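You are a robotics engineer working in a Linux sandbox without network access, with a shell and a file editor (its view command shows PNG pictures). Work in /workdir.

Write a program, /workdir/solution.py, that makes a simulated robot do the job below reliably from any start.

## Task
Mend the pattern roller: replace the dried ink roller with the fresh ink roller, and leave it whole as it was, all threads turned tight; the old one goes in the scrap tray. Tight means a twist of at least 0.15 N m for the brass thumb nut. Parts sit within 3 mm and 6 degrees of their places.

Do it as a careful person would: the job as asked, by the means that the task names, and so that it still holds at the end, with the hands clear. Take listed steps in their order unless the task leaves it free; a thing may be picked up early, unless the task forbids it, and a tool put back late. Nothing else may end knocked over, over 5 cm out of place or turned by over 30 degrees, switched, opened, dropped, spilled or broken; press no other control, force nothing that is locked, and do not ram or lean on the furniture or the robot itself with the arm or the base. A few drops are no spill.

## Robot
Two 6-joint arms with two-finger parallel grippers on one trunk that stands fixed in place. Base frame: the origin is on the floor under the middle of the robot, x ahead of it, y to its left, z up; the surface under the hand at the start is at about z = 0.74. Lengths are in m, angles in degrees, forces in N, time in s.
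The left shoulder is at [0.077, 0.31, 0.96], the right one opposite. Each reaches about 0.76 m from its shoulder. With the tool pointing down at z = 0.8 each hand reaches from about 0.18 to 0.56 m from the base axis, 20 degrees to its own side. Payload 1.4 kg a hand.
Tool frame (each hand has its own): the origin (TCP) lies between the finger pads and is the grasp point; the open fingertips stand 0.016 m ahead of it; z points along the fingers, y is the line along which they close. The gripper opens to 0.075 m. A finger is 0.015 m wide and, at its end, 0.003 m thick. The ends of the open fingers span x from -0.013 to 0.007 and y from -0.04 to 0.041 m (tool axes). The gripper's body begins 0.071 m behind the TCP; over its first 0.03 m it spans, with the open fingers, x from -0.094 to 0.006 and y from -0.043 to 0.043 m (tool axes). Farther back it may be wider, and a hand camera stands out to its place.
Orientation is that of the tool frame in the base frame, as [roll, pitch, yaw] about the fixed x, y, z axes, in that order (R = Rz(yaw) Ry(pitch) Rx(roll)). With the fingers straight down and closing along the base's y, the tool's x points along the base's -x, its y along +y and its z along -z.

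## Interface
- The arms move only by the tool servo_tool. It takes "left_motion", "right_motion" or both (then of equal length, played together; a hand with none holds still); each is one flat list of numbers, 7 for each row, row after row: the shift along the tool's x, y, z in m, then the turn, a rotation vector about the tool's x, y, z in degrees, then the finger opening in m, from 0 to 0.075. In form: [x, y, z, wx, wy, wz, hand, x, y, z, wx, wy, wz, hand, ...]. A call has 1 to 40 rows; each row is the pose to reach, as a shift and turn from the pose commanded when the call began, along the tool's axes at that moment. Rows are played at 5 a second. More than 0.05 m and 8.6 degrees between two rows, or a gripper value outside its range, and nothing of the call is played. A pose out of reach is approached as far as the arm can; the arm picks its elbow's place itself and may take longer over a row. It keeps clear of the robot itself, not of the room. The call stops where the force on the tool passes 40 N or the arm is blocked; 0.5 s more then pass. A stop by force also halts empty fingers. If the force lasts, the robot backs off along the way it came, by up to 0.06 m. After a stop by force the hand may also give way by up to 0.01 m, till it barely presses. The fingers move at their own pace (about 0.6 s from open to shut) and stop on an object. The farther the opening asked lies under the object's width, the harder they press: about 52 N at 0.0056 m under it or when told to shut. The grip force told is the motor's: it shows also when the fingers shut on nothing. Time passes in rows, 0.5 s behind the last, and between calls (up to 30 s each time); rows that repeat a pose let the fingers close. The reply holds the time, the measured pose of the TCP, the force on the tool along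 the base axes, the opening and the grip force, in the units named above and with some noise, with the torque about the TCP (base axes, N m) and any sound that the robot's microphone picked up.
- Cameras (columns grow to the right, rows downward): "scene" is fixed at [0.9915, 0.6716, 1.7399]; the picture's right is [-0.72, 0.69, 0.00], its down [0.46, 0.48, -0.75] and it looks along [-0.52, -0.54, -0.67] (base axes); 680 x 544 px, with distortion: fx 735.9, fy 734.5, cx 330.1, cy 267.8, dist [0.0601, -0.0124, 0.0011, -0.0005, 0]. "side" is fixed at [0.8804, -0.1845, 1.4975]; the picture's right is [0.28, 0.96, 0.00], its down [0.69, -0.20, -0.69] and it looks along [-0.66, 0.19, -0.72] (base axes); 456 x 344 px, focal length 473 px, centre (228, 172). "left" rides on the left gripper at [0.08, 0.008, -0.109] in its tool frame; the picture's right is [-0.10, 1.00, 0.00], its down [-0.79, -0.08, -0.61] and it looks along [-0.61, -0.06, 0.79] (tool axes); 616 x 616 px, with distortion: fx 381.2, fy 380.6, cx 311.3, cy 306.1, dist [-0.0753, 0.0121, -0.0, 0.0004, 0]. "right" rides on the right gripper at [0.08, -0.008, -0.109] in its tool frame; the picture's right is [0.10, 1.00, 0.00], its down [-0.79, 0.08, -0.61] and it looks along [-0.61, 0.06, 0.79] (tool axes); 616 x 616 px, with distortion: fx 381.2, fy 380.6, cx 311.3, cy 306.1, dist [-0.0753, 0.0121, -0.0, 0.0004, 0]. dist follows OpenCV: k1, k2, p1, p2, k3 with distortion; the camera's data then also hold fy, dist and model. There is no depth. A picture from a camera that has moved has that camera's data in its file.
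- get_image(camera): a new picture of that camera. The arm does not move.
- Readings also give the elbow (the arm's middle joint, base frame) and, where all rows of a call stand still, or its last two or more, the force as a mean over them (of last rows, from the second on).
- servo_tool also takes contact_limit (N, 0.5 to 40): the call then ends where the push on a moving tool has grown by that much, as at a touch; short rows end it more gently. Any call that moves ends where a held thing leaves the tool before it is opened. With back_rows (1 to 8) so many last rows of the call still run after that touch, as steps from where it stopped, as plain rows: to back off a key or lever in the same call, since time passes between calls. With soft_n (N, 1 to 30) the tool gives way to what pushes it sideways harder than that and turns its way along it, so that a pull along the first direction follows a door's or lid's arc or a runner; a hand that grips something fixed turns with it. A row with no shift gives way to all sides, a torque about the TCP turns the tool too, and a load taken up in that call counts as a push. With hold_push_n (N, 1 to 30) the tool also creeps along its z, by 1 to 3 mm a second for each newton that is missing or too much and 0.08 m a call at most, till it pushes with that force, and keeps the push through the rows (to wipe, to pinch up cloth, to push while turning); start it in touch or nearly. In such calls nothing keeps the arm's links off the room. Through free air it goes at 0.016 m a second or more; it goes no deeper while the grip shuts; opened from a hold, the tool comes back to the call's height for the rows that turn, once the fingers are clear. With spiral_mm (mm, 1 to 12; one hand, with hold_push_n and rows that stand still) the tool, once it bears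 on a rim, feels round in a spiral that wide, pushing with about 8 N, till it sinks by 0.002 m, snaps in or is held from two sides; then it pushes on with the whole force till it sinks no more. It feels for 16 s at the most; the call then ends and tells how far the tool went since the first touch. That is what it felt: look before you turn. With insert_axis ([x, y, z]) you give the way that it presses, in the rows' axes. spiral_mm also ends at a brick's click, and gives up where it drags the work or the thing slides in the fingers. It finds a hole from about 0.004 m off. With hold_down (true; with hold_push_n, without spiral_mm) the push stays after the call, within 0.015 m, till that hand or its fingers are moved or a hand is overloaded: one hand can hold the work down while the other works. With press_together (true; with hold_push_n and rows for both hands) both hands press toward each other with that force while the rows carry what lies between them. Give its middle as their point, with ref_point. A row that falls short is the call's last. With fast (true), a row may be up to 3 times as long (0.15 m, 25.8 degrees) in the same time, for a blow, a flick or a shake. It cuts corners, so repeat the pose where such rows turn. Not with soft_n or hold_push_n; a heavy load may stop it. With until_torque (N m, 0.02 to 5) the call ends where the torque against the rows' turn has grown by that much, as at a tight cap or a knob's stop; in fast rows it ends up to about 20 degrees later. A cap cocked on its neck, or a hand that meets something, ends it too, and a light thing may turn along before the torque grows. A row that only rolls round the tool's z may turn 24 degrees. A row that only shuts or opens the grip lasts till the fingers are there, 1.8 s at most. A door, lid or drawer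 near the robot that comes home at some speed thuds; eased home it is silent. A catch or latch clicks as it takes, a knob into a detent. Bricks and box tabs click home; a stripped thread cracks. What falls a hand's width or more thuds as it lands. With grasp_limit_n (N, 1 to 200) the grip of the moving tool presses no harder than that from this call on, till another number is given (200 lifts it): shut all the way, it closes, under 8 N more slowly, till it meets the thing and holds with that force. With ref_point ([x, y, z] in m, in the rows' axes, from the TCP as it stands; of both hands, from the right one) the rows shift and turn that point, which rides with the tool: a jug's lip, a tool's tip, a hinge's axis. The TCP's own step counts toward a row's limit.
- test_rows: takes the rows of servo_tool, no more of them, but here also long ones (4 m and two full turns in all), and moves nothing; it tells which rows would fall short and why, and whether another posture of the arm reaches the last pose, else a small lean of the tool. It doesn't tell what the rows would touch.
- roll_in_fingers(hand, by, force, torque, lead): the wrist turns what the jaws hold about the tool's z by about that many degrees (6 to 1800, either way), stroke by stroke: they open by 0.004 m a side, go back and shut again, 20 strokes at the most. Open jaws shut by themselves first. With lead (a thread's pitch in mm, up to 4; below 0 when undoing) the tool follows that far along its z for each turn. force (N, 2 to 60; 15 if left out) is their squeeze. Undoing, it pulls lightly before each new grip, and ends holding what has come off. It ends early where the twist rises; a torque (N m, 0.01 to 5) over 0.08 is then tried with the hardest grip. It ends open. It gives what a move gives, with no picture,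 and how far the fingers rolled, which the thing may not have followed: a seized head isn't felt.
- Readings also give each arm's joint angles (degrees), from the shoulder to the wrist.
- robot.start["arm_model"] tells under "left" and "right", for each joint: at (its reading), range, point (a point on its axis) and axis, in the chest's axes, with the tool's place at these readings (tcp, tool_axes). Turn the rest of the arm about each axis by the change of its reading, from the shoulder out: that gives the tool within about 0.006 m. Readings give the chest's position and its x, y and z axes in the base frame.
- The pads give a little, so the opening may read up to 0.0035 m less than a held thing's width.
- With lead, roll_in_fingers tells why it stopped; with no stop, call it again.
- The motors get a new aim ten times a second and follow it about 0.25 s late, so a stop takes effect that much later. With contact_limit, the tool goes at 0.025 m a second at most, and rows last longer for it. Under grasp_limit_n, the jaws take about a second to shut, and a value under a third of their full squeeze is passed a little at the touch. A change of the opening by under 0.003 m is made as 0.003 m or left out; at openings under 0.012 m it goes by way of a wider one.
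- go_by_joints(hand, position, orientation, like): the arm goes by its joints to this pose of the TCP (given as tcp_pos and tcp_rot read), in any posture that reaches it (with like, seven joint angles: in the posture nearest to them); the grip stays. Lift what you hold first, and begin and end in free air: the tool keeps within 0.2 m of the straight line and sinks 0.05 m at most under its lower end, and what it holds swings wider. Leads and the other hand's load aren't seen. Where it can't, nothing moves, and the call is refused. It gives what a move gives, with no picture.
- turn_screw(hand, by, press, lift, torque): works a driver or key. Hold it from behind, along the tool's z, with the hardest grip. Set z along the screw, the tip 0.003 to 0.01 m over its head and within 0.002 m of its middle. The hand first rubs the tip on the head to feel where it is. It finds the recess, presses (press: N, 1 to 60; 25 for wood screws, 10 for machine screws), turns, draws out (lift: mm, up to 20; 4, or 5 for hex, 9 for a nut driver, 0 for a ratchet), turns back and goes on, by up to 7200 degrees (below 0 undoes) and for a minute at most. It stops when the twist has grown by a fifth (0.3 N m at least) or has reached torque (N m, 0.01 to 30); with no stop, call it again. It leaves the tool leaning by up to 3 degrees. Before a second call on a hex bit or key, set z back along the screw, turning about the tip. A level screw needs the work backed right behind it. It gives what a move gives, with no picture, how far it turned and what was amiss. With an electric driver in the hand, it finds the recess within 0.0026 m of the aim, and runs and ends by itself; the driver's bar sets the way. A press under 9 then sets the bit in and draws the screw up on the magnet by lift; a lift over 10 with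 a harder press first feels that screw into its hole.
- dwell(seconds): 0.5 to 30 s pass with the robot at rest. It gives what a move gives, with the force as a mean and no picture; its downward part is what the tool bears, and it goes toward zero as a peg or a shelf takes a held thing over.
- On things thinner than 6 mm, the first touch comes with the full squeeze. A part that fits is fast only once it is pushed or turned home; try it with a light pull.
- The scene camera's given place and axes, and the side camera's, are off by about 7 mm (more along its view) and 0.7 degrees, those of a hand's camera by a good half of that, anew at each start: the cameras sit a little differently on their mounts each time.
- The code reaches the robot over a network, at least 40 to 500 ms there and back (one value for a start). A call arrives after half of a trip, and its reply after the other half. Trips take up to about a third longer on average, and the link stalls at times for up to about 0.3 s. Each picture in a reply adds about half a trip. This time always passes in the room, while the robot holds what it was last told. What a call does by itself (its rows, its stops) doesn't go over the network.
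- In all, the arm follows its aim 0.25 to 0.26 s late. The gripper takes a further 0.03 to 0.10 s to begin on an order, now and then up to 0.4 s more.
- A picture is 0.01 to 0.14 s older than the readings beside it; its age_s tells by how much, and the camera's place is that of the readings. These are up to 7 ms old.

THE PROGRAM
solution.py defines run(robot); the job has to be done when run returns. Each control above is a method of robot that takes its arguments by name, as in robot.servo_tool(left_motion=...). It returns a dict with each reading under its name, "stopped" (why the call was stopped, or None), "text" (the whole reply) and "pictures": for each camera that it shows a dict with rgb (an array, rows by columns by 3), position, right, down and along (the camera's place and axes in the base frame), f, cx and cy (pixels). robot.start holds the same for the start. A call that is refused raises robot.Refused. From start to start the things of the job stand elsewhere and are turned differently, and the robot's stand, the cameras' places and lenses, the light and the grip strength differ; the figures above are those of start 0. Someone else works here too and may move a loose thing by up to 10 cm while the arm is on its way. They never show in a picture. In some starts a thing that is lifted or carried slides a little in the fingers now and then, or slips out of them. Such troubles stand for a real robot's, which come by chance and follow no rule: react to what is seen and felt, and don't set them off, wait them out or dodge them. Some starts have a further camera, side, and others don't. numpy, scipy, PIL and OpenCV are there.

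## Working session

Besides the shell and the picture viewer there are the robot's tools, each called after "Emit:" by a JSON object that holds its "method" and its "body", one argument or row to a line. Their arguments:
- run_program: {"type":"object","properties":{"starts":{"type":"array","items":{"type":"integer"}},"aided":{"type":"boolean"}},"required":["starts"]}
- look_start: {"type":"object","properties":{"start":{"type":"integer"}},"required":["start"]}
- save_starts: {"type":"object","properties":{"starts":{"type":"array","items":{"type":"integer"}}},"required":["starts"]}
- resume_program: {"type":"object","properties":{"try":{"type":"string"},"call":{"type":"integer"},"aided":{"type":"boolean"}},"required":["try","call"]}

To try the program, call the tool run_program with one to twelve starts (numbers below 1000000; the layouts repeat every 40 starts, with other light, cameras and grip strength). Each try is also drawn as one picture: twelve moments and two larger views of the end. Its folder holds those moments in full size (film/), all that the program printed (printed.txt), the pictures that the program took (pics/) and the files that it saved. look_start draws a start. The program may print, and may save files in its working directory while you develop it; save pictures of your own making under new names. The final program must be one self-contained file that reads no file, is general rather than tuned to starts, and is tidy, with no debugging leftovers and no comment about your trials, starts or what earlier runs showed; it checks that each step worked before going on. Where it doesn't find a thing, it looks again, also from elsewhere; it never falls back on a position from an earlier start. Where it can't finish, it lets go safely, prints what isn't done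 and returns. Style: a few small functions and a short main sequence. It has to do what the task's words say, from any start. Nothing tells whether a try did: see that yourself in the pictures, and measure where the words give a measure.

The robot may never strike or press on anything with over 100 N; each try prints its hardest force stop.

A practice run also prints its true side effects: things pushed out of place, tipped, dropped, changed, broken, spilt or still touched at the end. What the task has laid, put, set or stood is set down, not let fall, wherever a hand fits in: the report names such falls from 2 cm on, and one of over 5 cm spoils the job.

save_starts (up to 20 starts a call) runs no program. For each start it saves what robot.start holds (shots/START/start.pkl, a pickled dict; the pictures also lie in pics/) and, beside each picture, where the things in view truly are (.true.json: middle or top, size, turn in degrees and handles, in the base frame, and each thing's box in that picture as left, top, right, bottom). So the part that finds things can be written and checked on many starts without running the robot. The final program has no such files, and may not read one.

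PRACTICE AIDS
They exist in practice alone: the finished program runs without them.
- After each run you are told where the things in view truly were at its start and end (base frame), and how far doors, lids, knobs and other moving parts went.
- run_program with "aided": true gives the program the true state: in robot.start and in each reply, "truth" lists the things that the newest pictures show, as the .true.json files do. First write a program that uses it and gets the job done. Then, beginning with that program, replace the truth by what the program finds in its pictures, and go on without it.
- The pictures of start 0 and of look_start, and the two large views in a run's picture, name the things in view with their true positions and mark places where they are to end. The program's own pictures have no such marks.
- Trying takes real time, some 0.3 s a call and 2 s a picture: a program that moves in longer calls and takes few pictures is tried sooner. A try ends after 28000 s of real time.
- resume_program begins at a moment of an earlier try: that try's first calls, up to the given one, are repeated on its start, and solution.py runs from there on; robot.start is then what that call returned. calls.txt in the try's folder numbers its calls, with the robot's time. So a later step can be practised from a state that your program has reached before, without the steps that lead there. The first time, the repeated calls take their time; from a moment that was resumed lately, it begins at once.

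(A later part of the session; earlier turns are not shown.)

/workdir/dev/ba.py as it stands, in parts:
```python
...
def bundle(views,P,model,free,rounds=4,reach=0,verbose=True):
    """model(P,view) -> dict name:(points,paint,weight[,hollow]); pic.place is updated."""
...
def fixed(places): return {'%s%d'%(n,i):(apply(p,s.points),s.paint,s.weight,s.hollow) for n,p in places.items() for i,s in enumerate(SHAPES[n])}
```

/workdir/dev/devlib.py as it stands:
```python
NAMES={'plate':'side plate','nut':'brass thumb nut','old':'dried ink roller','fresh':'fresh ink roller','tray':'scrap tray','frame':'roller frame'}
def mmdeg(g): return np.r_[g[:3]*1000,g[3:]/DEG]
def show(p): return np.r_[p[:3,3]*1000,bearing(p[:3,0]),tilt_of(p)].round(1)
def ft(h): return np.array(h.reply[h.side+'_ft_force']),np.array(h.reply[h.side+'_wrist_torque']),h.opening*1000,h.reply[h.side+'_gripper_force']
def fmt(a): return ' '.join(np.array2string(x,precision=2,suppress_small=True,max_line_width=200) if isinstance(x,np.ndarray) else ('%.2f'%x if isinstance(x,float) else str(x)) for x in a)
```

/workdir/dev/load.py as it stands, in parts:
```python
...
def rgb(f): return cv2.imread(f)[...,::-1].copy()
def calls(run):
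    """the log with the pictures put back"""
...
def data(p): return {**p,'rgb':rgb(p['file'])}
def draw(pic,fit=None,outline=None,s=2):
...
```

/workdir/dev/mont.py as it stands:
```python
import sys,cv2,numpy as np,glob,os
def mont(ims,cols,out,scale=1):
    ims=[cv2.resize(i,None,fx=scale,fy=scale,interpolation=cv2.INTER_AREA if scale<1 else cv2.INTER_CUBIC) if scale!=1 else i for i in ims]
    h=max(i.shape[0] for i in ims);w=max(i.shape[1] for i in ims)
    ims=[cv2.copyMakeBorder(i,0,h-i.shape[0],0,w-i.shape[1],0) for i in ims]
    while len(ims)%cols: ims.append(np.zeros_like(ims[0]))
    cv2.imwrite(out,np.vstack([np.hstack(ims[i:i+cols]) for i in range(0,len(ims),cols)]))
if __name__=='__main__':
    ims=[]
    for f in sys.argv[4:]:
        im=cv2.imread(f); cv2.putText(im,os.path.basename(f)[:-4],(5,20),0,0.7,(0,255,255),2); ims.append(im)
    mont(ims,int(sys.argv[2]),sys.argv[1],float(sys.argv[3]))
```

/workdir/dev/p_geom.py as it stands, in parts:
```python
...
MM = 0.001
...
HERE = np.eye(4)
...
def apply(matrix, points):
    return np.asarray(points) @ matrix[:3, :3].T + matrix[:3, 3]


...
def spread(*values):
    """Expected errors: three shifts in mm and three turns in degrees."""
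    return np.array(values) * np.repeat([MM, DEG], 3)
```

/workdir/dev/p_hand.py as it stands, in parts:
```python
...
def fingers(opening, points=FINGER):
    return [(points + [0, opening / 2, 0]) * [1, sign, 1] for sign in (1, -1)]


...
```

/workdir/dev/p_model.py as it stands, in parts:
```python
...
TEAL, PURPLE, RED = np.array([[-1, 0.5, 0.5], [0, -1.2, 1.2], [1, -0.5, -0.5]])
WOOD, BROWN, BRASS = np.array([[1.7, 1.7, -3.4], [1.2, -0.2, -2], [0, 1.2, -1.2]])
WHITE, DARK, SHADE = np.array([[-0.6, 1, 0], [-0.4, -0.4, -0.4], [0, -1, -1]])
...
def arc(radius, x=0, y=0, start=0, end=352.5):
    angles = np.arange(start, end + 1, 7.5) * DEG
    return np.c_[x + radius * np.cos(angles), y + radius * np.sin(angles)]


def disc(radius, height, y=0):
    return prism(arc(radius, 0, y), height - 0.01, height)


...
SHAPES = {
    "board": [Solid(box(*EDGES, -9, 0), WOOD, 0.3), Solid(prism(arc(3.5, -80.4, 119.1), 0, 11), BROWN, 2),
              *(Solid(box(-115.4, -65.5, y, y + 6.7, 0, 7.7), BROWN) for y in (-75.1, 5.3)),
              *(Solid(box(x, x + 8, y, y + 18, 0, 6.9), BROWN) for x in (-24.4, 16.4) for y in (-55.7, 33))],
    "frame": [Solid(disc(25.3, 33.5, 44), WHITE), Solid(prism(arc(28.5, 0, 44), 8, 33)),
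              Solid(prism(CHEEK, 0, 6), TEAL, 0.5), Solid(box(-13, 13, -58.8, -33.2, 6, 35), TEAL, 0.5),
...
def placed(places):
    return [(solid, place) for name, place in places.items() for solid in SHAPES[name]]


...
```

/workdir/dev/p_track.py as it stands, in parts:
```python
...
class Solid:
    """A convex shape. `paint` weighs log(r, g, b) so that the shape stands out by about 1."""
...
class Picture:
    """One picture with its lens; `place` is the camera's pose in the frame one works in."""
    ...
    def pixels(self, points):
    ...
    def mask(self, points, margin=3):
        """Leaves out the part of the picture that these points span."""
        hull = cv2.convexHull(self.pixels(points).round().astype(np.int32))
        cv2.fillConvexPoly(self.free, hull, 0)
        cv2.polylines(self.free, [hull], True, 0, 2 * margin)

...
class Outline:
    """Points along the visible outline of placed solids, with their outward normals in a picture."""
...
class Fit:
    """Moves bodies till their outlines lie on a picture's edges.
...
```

View /workdir/runs/011_start0/film.png

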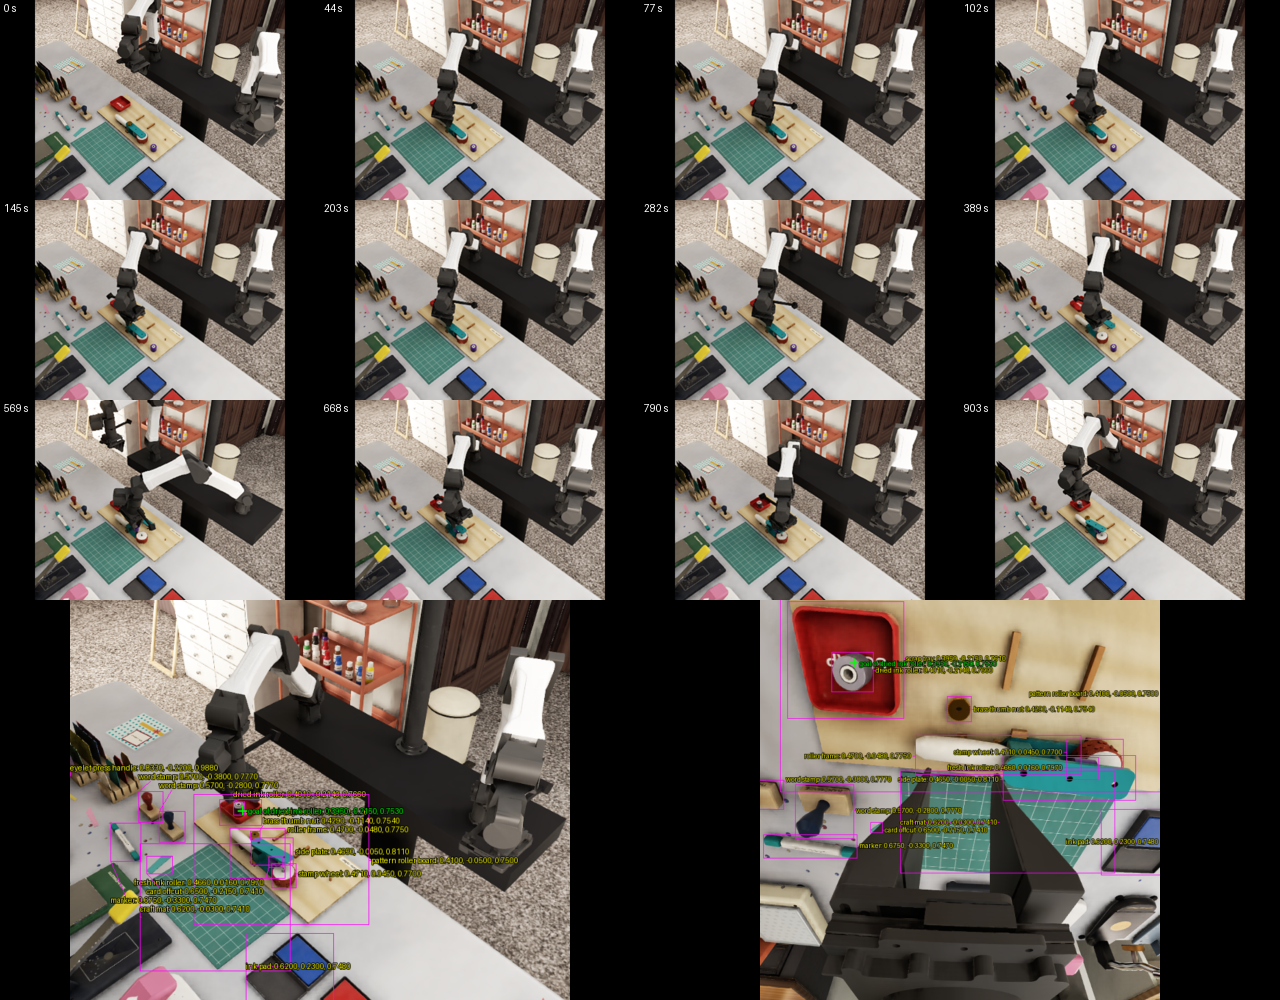

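```bash
cd /workdir; cat > dev/t16.py <<'E'
import load; from load import *
L=calls('011'); K=pickle.load(open(glob.glob('/workdir/runs/011*')[0]+'/kept.pkl','rb'))
K={k['call']:k for k in K}
ims=[]
for c in (229,233,237,239,171,176):
    k=K[c]; pic=Picture(data(L[c][2]['pictures'][k['side']])); pic.place=k['cam']
    pl={'frame':k['frame'],**{n:k['frame']@s for n,s in k['mounted'].items()},**k['loose']}
    if k['load']: pl[k['load']]=k['tcp']@k['hold']
    o=Outline(pic,placed(pl),spacing=5)
    im=draw(pic,outline=o,s=2)[200:760,340:900]
    cv2.imwrite('/workdir/v/a%d.png'%c,im); ims.append('/workdir/v/a%d.png'%c)
os.system('rm -f /workdir/v/m.png; python3 /workdir/dev/mont.py /workdir/v/m.png 3 1 '+' '.join(ims))
E
python3 dev/t16.py; cut -c1-200 runs/011_start0/notes.txt | grep -v '   fit' | tail -22; grep -A3 '^16[0-9]' runs/011_start0/notes.txt | cut -c1-100 | head -20
```

```text
414 846s plan nut right [-5.41 15.    3.6  -1.1   0.  ] put -70.00 1.10 [ -50. -110.    5.    0.    0.] (42,)
418 856s look right [ -3.41 -16.48  -1.22  -0.78  -0.23   0.69] pinch [ -56.92 -110.02   54.34] frame [0.38 0.91 0.15]
418 856s    track nut 0.93 [ -53.9 -110.7    8.8  178.3   17.2] T(-50,-110,5 -110/0)
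420 860s look right [ -4.65 -16.46  -1.01  -0.98  -0.21   0.71] pinch [ -56.61 -111.93   30.46] frame [0.55 0.09 0.02]
420 860s    track nut 0.90 [ -56.6 -110.7    8.5 -176.    17.1] T(-50,-110,5 -110/0)
422 862s look right [ -4.36 -17.42  -0.65  -1.06  -0.05   0.58] pinch [ -56.48 -111.91   14.84] frame [ 0.49 -0.37  0.  ]
422 862s    track nut 0.84 [ -59.  -111.9    9.7 -171.3   14.9] T(-50,-110,5 -110/0)
427 871s gripped nut [1.9 0.5 3. ] [ 0.01  0.03 -0.02] 0.00 39.80
429 875s plan nut right [ 8.7  15.    3.6   0.11  0.  ] put 70.00 0.11 [ -50. -110.    5.    0.    0.] (42,)
431 878s look right [ -4.58 -17.7   -0.99  -1.03  -0.06   0.56] pinch [ -58.98 -110.72   53.58] frame [ 0.59 -0.26  0.02]
431 878s    track nut 0.90 [ -54.6 -111.9    8.7 -168.5   18.1] T(-49,-110,5 -113/0)
433 881s look right [ -4.86 -16.92  -0.38  -1.07  -0.08   0.68] pinch [ -55.   -112.28   30.78] frame [ 0.47 -0.39  0.1 ]
433 881s    track nut 0.92 [ -55.7 -112.6    9.  -165.3   15.9] T(-49,-110,5 -113/0)
435 884s look right [ -4.76 -16.46  -0.45  -1.15  -0.05   0.82] pinch [ -55.92 -113.5    16.02] frame [ 0.5  -0.39 -0.02]
435 884s    track nut 0.81 [ -58.  -113.8   10.2 -159.8   14.3] T(-49,-110,5 -113/0)
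440 892s gripped nut [0.9 1.1 1.2] [-0.02  0.03  0.02] 0.00 0.10
442 896s plan nut right [20.21 15.    3.6   0.65  0.  ] put 70.00 0.65 [ -50. -110.    5.    0.    0.] (42,)
444 899s look right [ -5.31 -16.45  -1.13  -1.02  -0.13   0.75] pinch [ -58.93 -114.81   53.06] frame [ 0.54 -0.03 -0.02]
444 899s    track nut 0.58 [ -41.8 -116.     5.   112.8    0. ] T(-41,-115,5 -167/0)
446 902s look right [ -5.23 -15.85  -1.36  -0.57  -0.53   1.07] pinch [ -40.58 -113.59  141.45] frame [ 0.44  0.06 -0.03]
446 902s    spot nut 0.88 [ -39.8 -115.2   -0.1   -1.1    6.5] T(-41,-115,5 -167/0)
446 902s real time 1799.92
161 302s    fit 1.40 0.61 478
161 302s look right [ -4.72 -16.74  -1.95  -1.14   0.04   0.64] pinch [ -2.7  -43.02  71.54] frame [
163 305s    fit 1.20 0.60 483
163 305s    fit 3.41 0.60 485
163 305s look right [ -4.72 -16.74  -1.95  -1.14   0.04   0.64] pinch [ -0.68 -44.34  58.55] frame [
165 309s gripped nut [-2.8 -1.2 -0.3] [0.04 0.02 0.  ] 22.80 25.60
166 309s    fit 1.24 0.59 463
166 309s    fit 3.48 0.58 454
166 309s look right [ -4.72 -16.74  -1.95  -1.14   0.04   0.64] pinch [ -0.04 -44.21  56.22] frame [
166 309s hold nut [ 0.25  0.05 -3.86]
170 317s carried [-1.6 -0.6  0.1] [-0.02  0.02 -0.03] 22.80 25.00
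171 317s    load nut 1 0.62 30 [-0.72 -0.15 -0.31 -0.05  2.68  0.02] tilt 2.68
171 317s    fit 2.39 0.59 397
```

View /workdir/v/m.png

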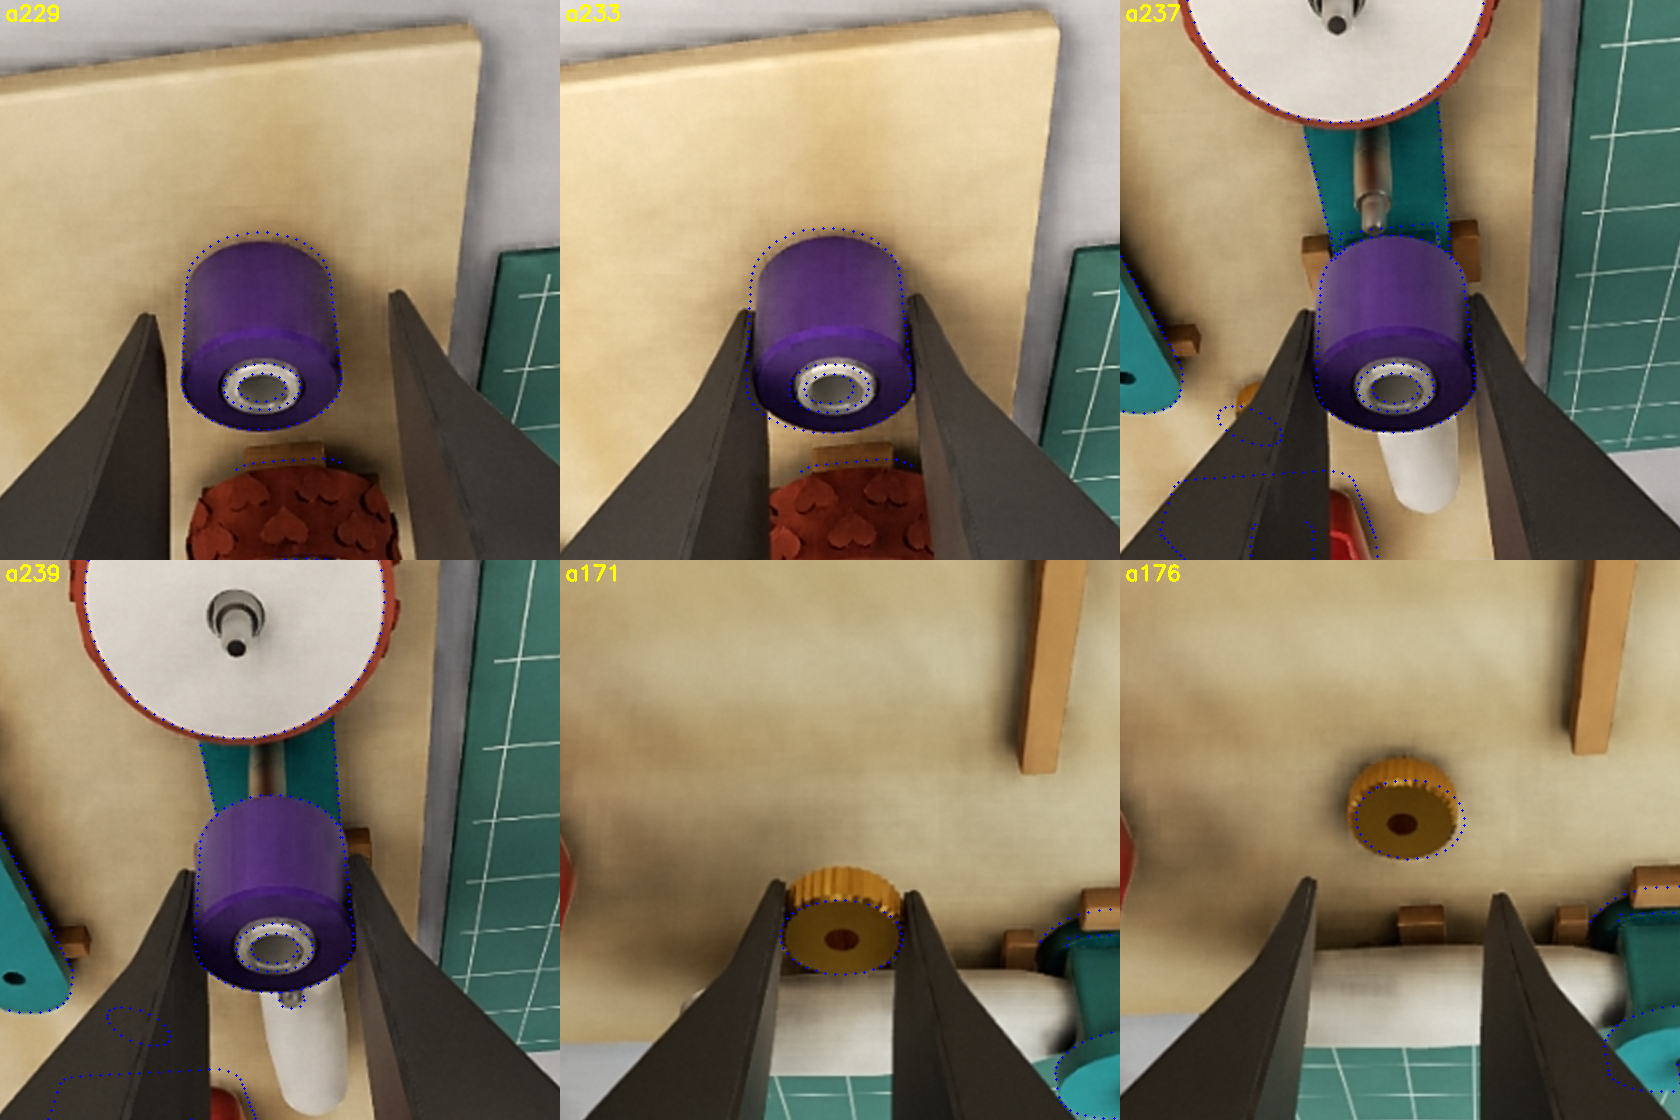

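```bash
cd /workdir; cat dev/ba.py; cat > dev/t17.py <<'E'
import load; from load import *
L=calls('011'); K=pickle.load(open(glob.glob('/workdir/runs/011*')[0]+'/kept.pkl','rb'))
K={k['call']:k for k in K}
print([(c,k['load']) for c,k in K.items()])
ims=[]
for c,pt in ((229,(0,122,12)),(208,(0,0,21)),(176,(-51,-110,5)),(21,(0,-45,47)),(156,(0,-45,50)),(182,(0,-45,45))):
    k=K[c]; pic=Picture(data(L[c][2]['pictures'][k['side']])); pic.place=k['cam']
    u,v=pic.pixels(np.array(pt)*MM).round().astype(int); r=60 if c in(229,208) else 42
    im=cv2.resize((255*(pic.rgb[v-r:v+r,u-r:u+r,::-1]/255)**0.7).astype(np.uint8),(500,500),interpolation=cv2.INTER_CUBIC)
    cv2.imwrite('/workdir/v/a%d.png'%c,im); ims.append('/workdir/v/a%d.png'%c)
os.system('rm -f /workdir/v/m.png; python3 /workdir/dev/mont.py /workdir/v/m.png 3 1 '+' '.join(ims))
E
python3 dev/t17.py
```

```text
from load import *
def bundle(views,P,model,free,rounds=4,reach=0,verbose=True):
    """model(P,view) -> dict name:(points,paint,weight[,hollow]); pic.place is updated."""
    P=dict(P); sp=spread(8,8,8,3,3,3)
    for it in range(rounds):
        H=np.eye(len(free))*1/9.;g=np.zeros(len(free)); st=[]
        for v in views:
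            M=model(P,v); names=list(M); dM={}
            for k in free:
                Q=dict(P);Q[k]+=0.01; m=model(Q,v); dM[k]={n:(m[n][0]-M[n][0])/0.01 for n in M}
            S=[(Solid(*M[n]),HERE) for n in names]; pic=v['pic']; piv=pose(v['pivot'])
            f=Fit(pic,[(S,piv,sp)],reach if it==0 else 0)
            if f.seen<20: continue
            pic.place=inv(f.motions[0])@pic.place; v['fit']=f
            o=Outline(pic,S,(),2.5); off,clear=o.edges(); Jp=o.slopes(piv)
            cut=5 if it<rounds-3 else 2 if it<rounds-1 else 1.2
            w=o.weight*clear*(1-(off/cut).clip(-1,1)**2)**2
            Jm=np.zeros((len(off),len(free)))
            a,b,sh=o.source[:,0].astype(int),o.source[:,1].astype(int),o.source[:,2:]
            for j,k in enumerate(free):
                d=np.zeros((len(off),3))
                for i,n in enumerate(names):
                    s=o.number==i
                    if s.any(): d[s]=dM[k][n][a[s]]*(1-sh[s])+dM[k][n][b[s]]*sh[s]
                Jm[:,j]=((pic.pixels(o.points+d*.01)-o.pixels)*o.normal).sum(1)/.01
            A=Jp.T@(Jp*w[:,None])+np.diag(sp**-2.);B=Jp.T@(Jm*w[:,None])
            H+=Jm.T@(Jm*w[:,None])-B.T@np.linalg.solve(A,B); g+=Jm.T@(w*off)-B.T@np.linalg.solve(A,Jp.T@(w*off))
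            st.append((f.match,np.sqrt((w*off**2).sum()/w.sum())))
        d=np.linalg.solve(H,g)
        for k,x in zip(free,d): P[k]+=x
        if verbose and it in(0,rounds-1): print(it,len(st),np.mean(st,0),np.abs(d).max())
    sd=np.sqrt(np.diag(inv(H)))
    print(', '.join('%s=%.2f(%.2f)'%(k,P[k],s) for k,s in zip(free,sd)))
    return P
def fixed(places): return {'%s%d'%(n,i):(apply(p,s.points),s.paint,s.weight,s.hollow) for n,p in places.items() for i,s in enumerate(SHAPES[n])}
[(5, None), (10, None), (12, None), (14, None), (21, None), (28, None), (36, None), (45, None), (55, None), (63, None), (71, None), (79, None), (86, None), (93, None), (100, None), (108, None), (115, None), (122, None), (131, None), (139, None), (148, None), (156, None), (159, None), (161, None), (163, None), (166, None), (171, 'nut'), (176, None), (180, None), (182, None), (184, None), (188, None), (193, 'plate'), (198, None), (201, None), (204, None), (206, None), (208, None), (211, None), (216, 'old'), (221, None), (225, None), (227, None), (229, None), (233, None), (237, 'fresh'), (239, 'fresh'), (249, 'fresh'), (252, 'fresh'), (262, 'fresh'), (265, 'fresh'), (275, 'fresh'), (278, 'fresh'), (288, 'fresh'), (291, 'fresh'), (301, 'fresh'), (304, 'fresh'), (314, 'fresh'), (318, None), (321, None), (323, None), (325, None), (329, None), (333, 'plate'), (335, 'plate'), (345, 'plate'), (348, 'plate'), (358, 'plate'), (361, 'plate'), (371, 'plate'), (374, 'plate'), (384, 'plate'), (387, 'plate'), (397, 'plate'), (400, 'plate'), (410, 'plate'), (414, None), (418, None), (420, None), (422, None), (431, None), (433, None), (435, None), (444, None), (446, None)]
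```

View /workdir/v/m.png

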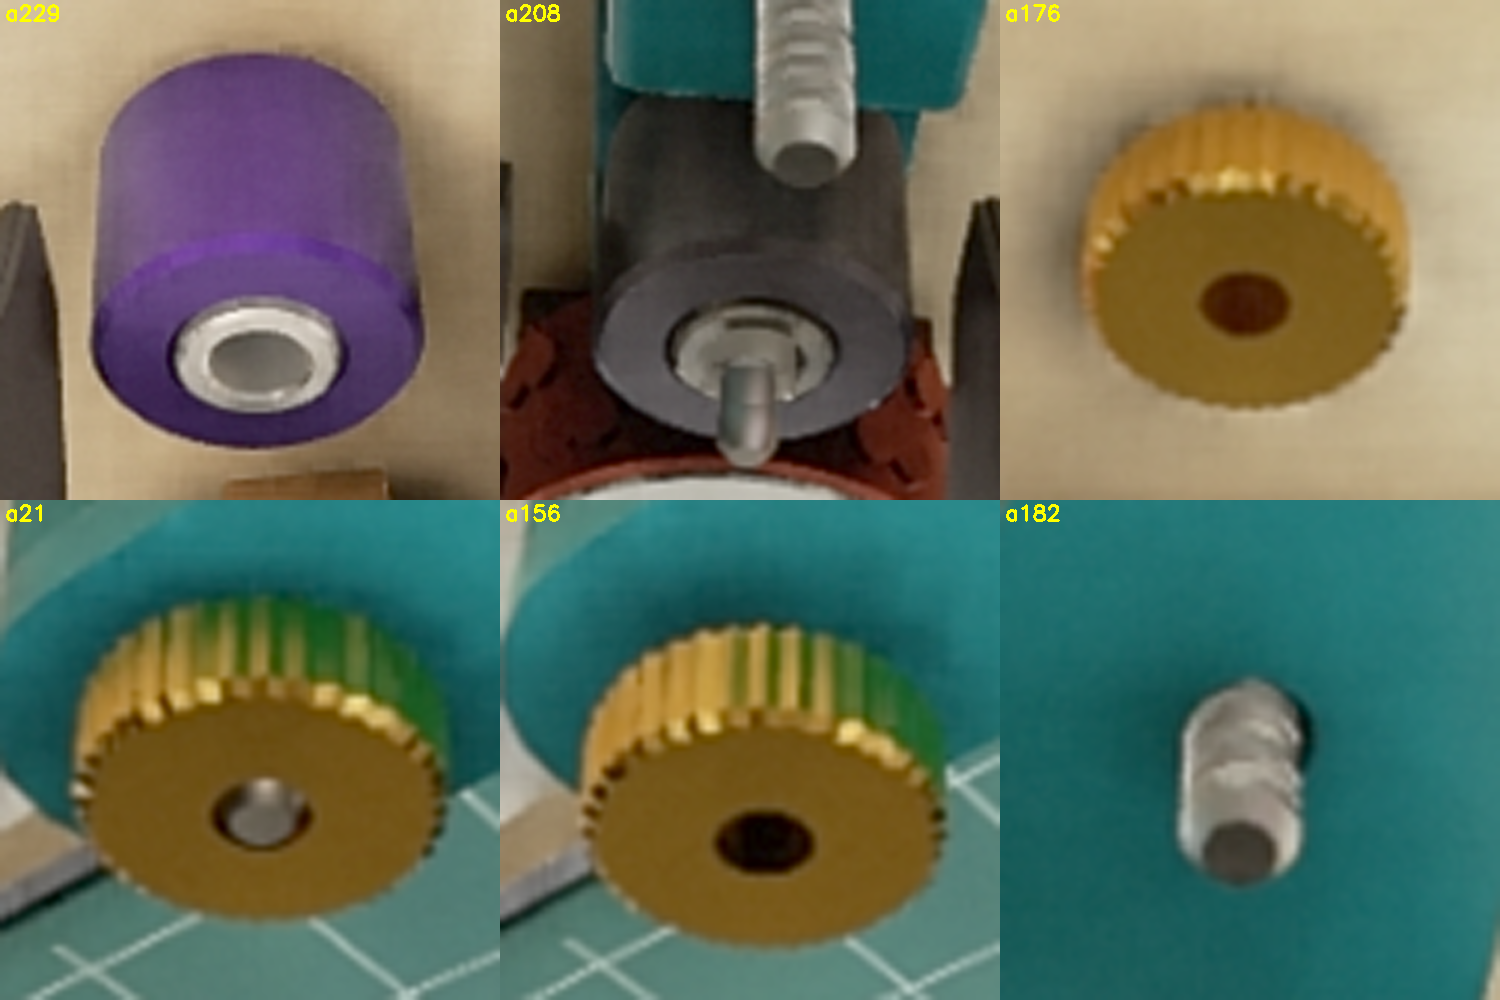

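```bash
cd /workdir; cat > dev/t18.py <<'E'
import load; from ba import *
L=calls('011'); K=pickle.load(open(glob.glob('/workdir/runs/011*')[0]+'/kept.pkl','rb'))
K={k['call']:k for k in K}
def view(c):
    k=K[c]; pic=Picture(data(L[c][2]['pictures'][k['side']])); pic.place=k['mount']
    for points in fingers(k['opening']): cv2.fillPoly(pic.free,[pic.pixels(points[:9]).round().astype(np.int32)],0)
    pic.free[400:]=0; pic.free=cv2.erode(pic.free,np.ones((7,7),np.uint8)); pic.place=k['cam']
    return dict(pic=pic,pivot=k['tcp'][:3,3],k=k,c=c)
def ring(r,z,x=0,y=0): a=arc(r,x,y); return np.c_[a,np.full(len(a),z)]*MM
def base(v,skip=()):
    k=v['k']; pl={'board':HERE,'frame':k['frame'],**{n:k['frame']@s for n,s in k['mounted'].items()}}
    return fixed({n:p for n,p in pl.items() if n not in skip})
def rol(P,x,y,z,paint):
    R,H,c=P['R'],P['H'],P['c']
    return {'body':(np.vstack([ring(R-c,z-H,x,y),ring(R,z-H+c,x,y),ring(R,z+H-c,x,y),ring(R-c,z+H,x,y)]),paint,1),
      'hub':(disc(P['hr'],z+P['hh'],y)+[x*MM,0,0],-1.5*DARK,1),'bore':(disc(P['br'],z+P['bh'],y)+[x*MM,0,0],DARK,1)}
if __name__=='__main__':
    V=[view(c) for c in (5,10,225,227,229)]
    P=dict(R=14.5,H=12.5,c=1,hr=7,hh=13,br=4.3,bh=13,x=0.2,y=122.3,z=13)
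    P=bundle(V,P,lambda P,v:{**base(v),**rol(P,P['x'],P['y'],P['z'],PURPLE)},list(P),rounds=6)
    def nut(P,x,y,z):
        R,H,c=P['R'],P['H'],P['c']
        return {'body':(np.vstack([ring(R-c,z-H,x,y),ring(R,z-H+c,x,y),ring(R,z+H-c,x,y),ring(R-c,z+H,x,y)]),BRASS,1),
          'bore':(disc(P['br'],z+H+.02,y)+[x*MM,0,0],DARK,1)}
    V2=[view(c) for c in (176,198,201,418,420,422)]
    P=dict(R=12,H=5,c=0.7,br=3.3,x=-51,y=-109.5,z=5)
    P=bundle(V2,P,lambda P,v:{**base(v,('frame','plate','fresh') if v['c']>400 else ()),**nut(P,P['x'],P['y'],P['z'])},list(P),rounds=6)
    fs=[]
    for v in V[2:]+[V2[0],V2[4],V2[5]]:
        cv2.imwrite('/workdir/v/a%d.png'%v['c'],draw(v['pic'],v['fit'])[100:760,280:940]); fs.append('/workdir/v/a%d.png'%v['c'])
    os.system('rm -f /workdir/v/m.png; python3 /workdir/dev/mont.py /workdir/v/m.png 3 0.8 '+' '.join(fs))
E
python3 dev/t18.py
```

```text
0 5 [0.85 0.61] 0.33647968608940015
5 5 [0.88 0.24] 0.05416038691535734
R=14.51(0.03), H=12.38(0.57), c=1.26(0.59), hr=7.10(0.04), hh=12.67(0.09), br=4.35(0.05), bh=12.70(0.10), x=0.18(0.05), y=122.40(0.08), z=12.73(0.11)
0 6 [0.62 0.97] 0.8193599960502389
5 6 [0.69 0.29] 0.0667249412673835
R=11.78(0.06), H=4.34(0.11), c=0.80(0.14), br=3.23(0.06), x=-50.84(0.12), y=-110.58(0.05), z=5.69(0.14)
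```

View /workdir/v/m.png

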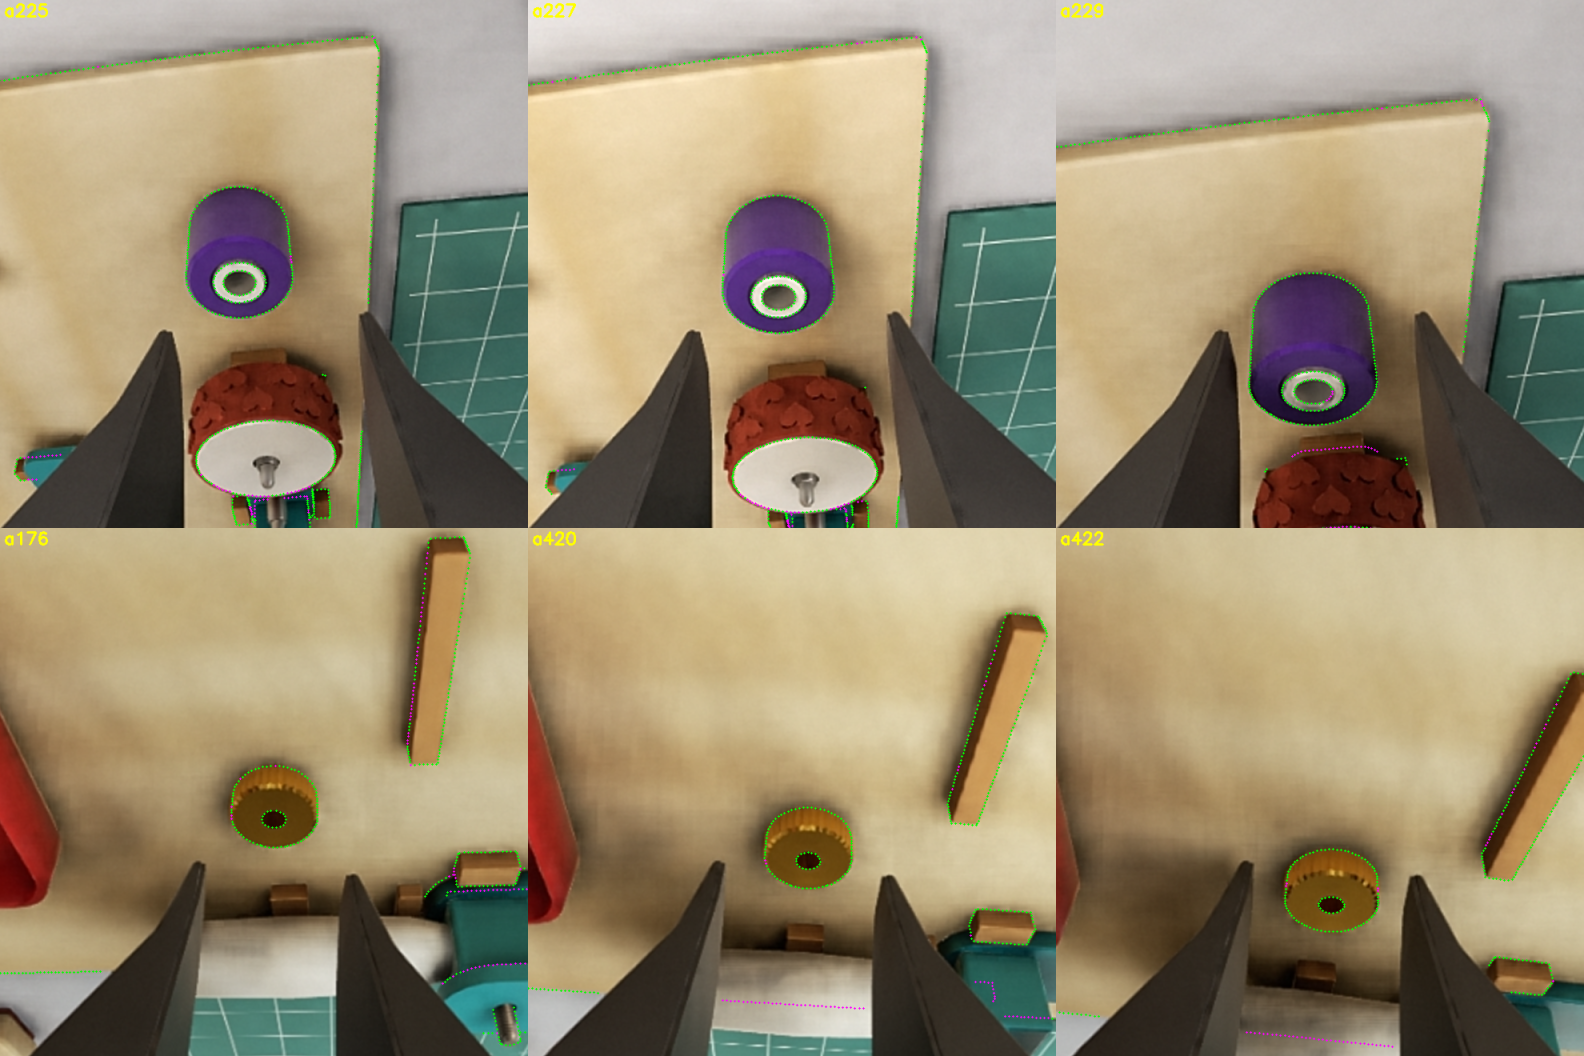

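```bash
cd /workdir; cat > dev/t19.py <<'E'
from t18 import *
fs=[]
for c in (201,204,161,188,237,446):
    v=view(c); k=v['k']; pic=v['pic']
    S=[(Solid(*m),HERE) for m in base(v).values()]
    if k['load']: pic.mask(apply(k['tcp']@k['hold'],SHAPES[k['load']][0].points))
    f=Fit(pic,[(S,k['tcp'],spread(2,2,2,1,1,1))],0,placed(k['loose']))
    print(c,f.match,f.seen)
    cv2.imwrite('/workdir/v/a%d.png'%c,draw(pic,f,s=1.3)[:540]); fs.append('/workdir/v/a%d.png'%c)
os.system('rm -f /workdir/v/m.png; python3 /workdir/dev/mont.py /workdir/v/m.png 2 1 '+' '.join(fs))
E
cd dev; python3 t19.py
```

```text
201 0.7648612945838837 579
204 0.7197860962566844 673
161 0.5921219822109276 466
188 0.8529741863075196 760
237 0.9166666666666666 583
446 0.611336032388664 453
```

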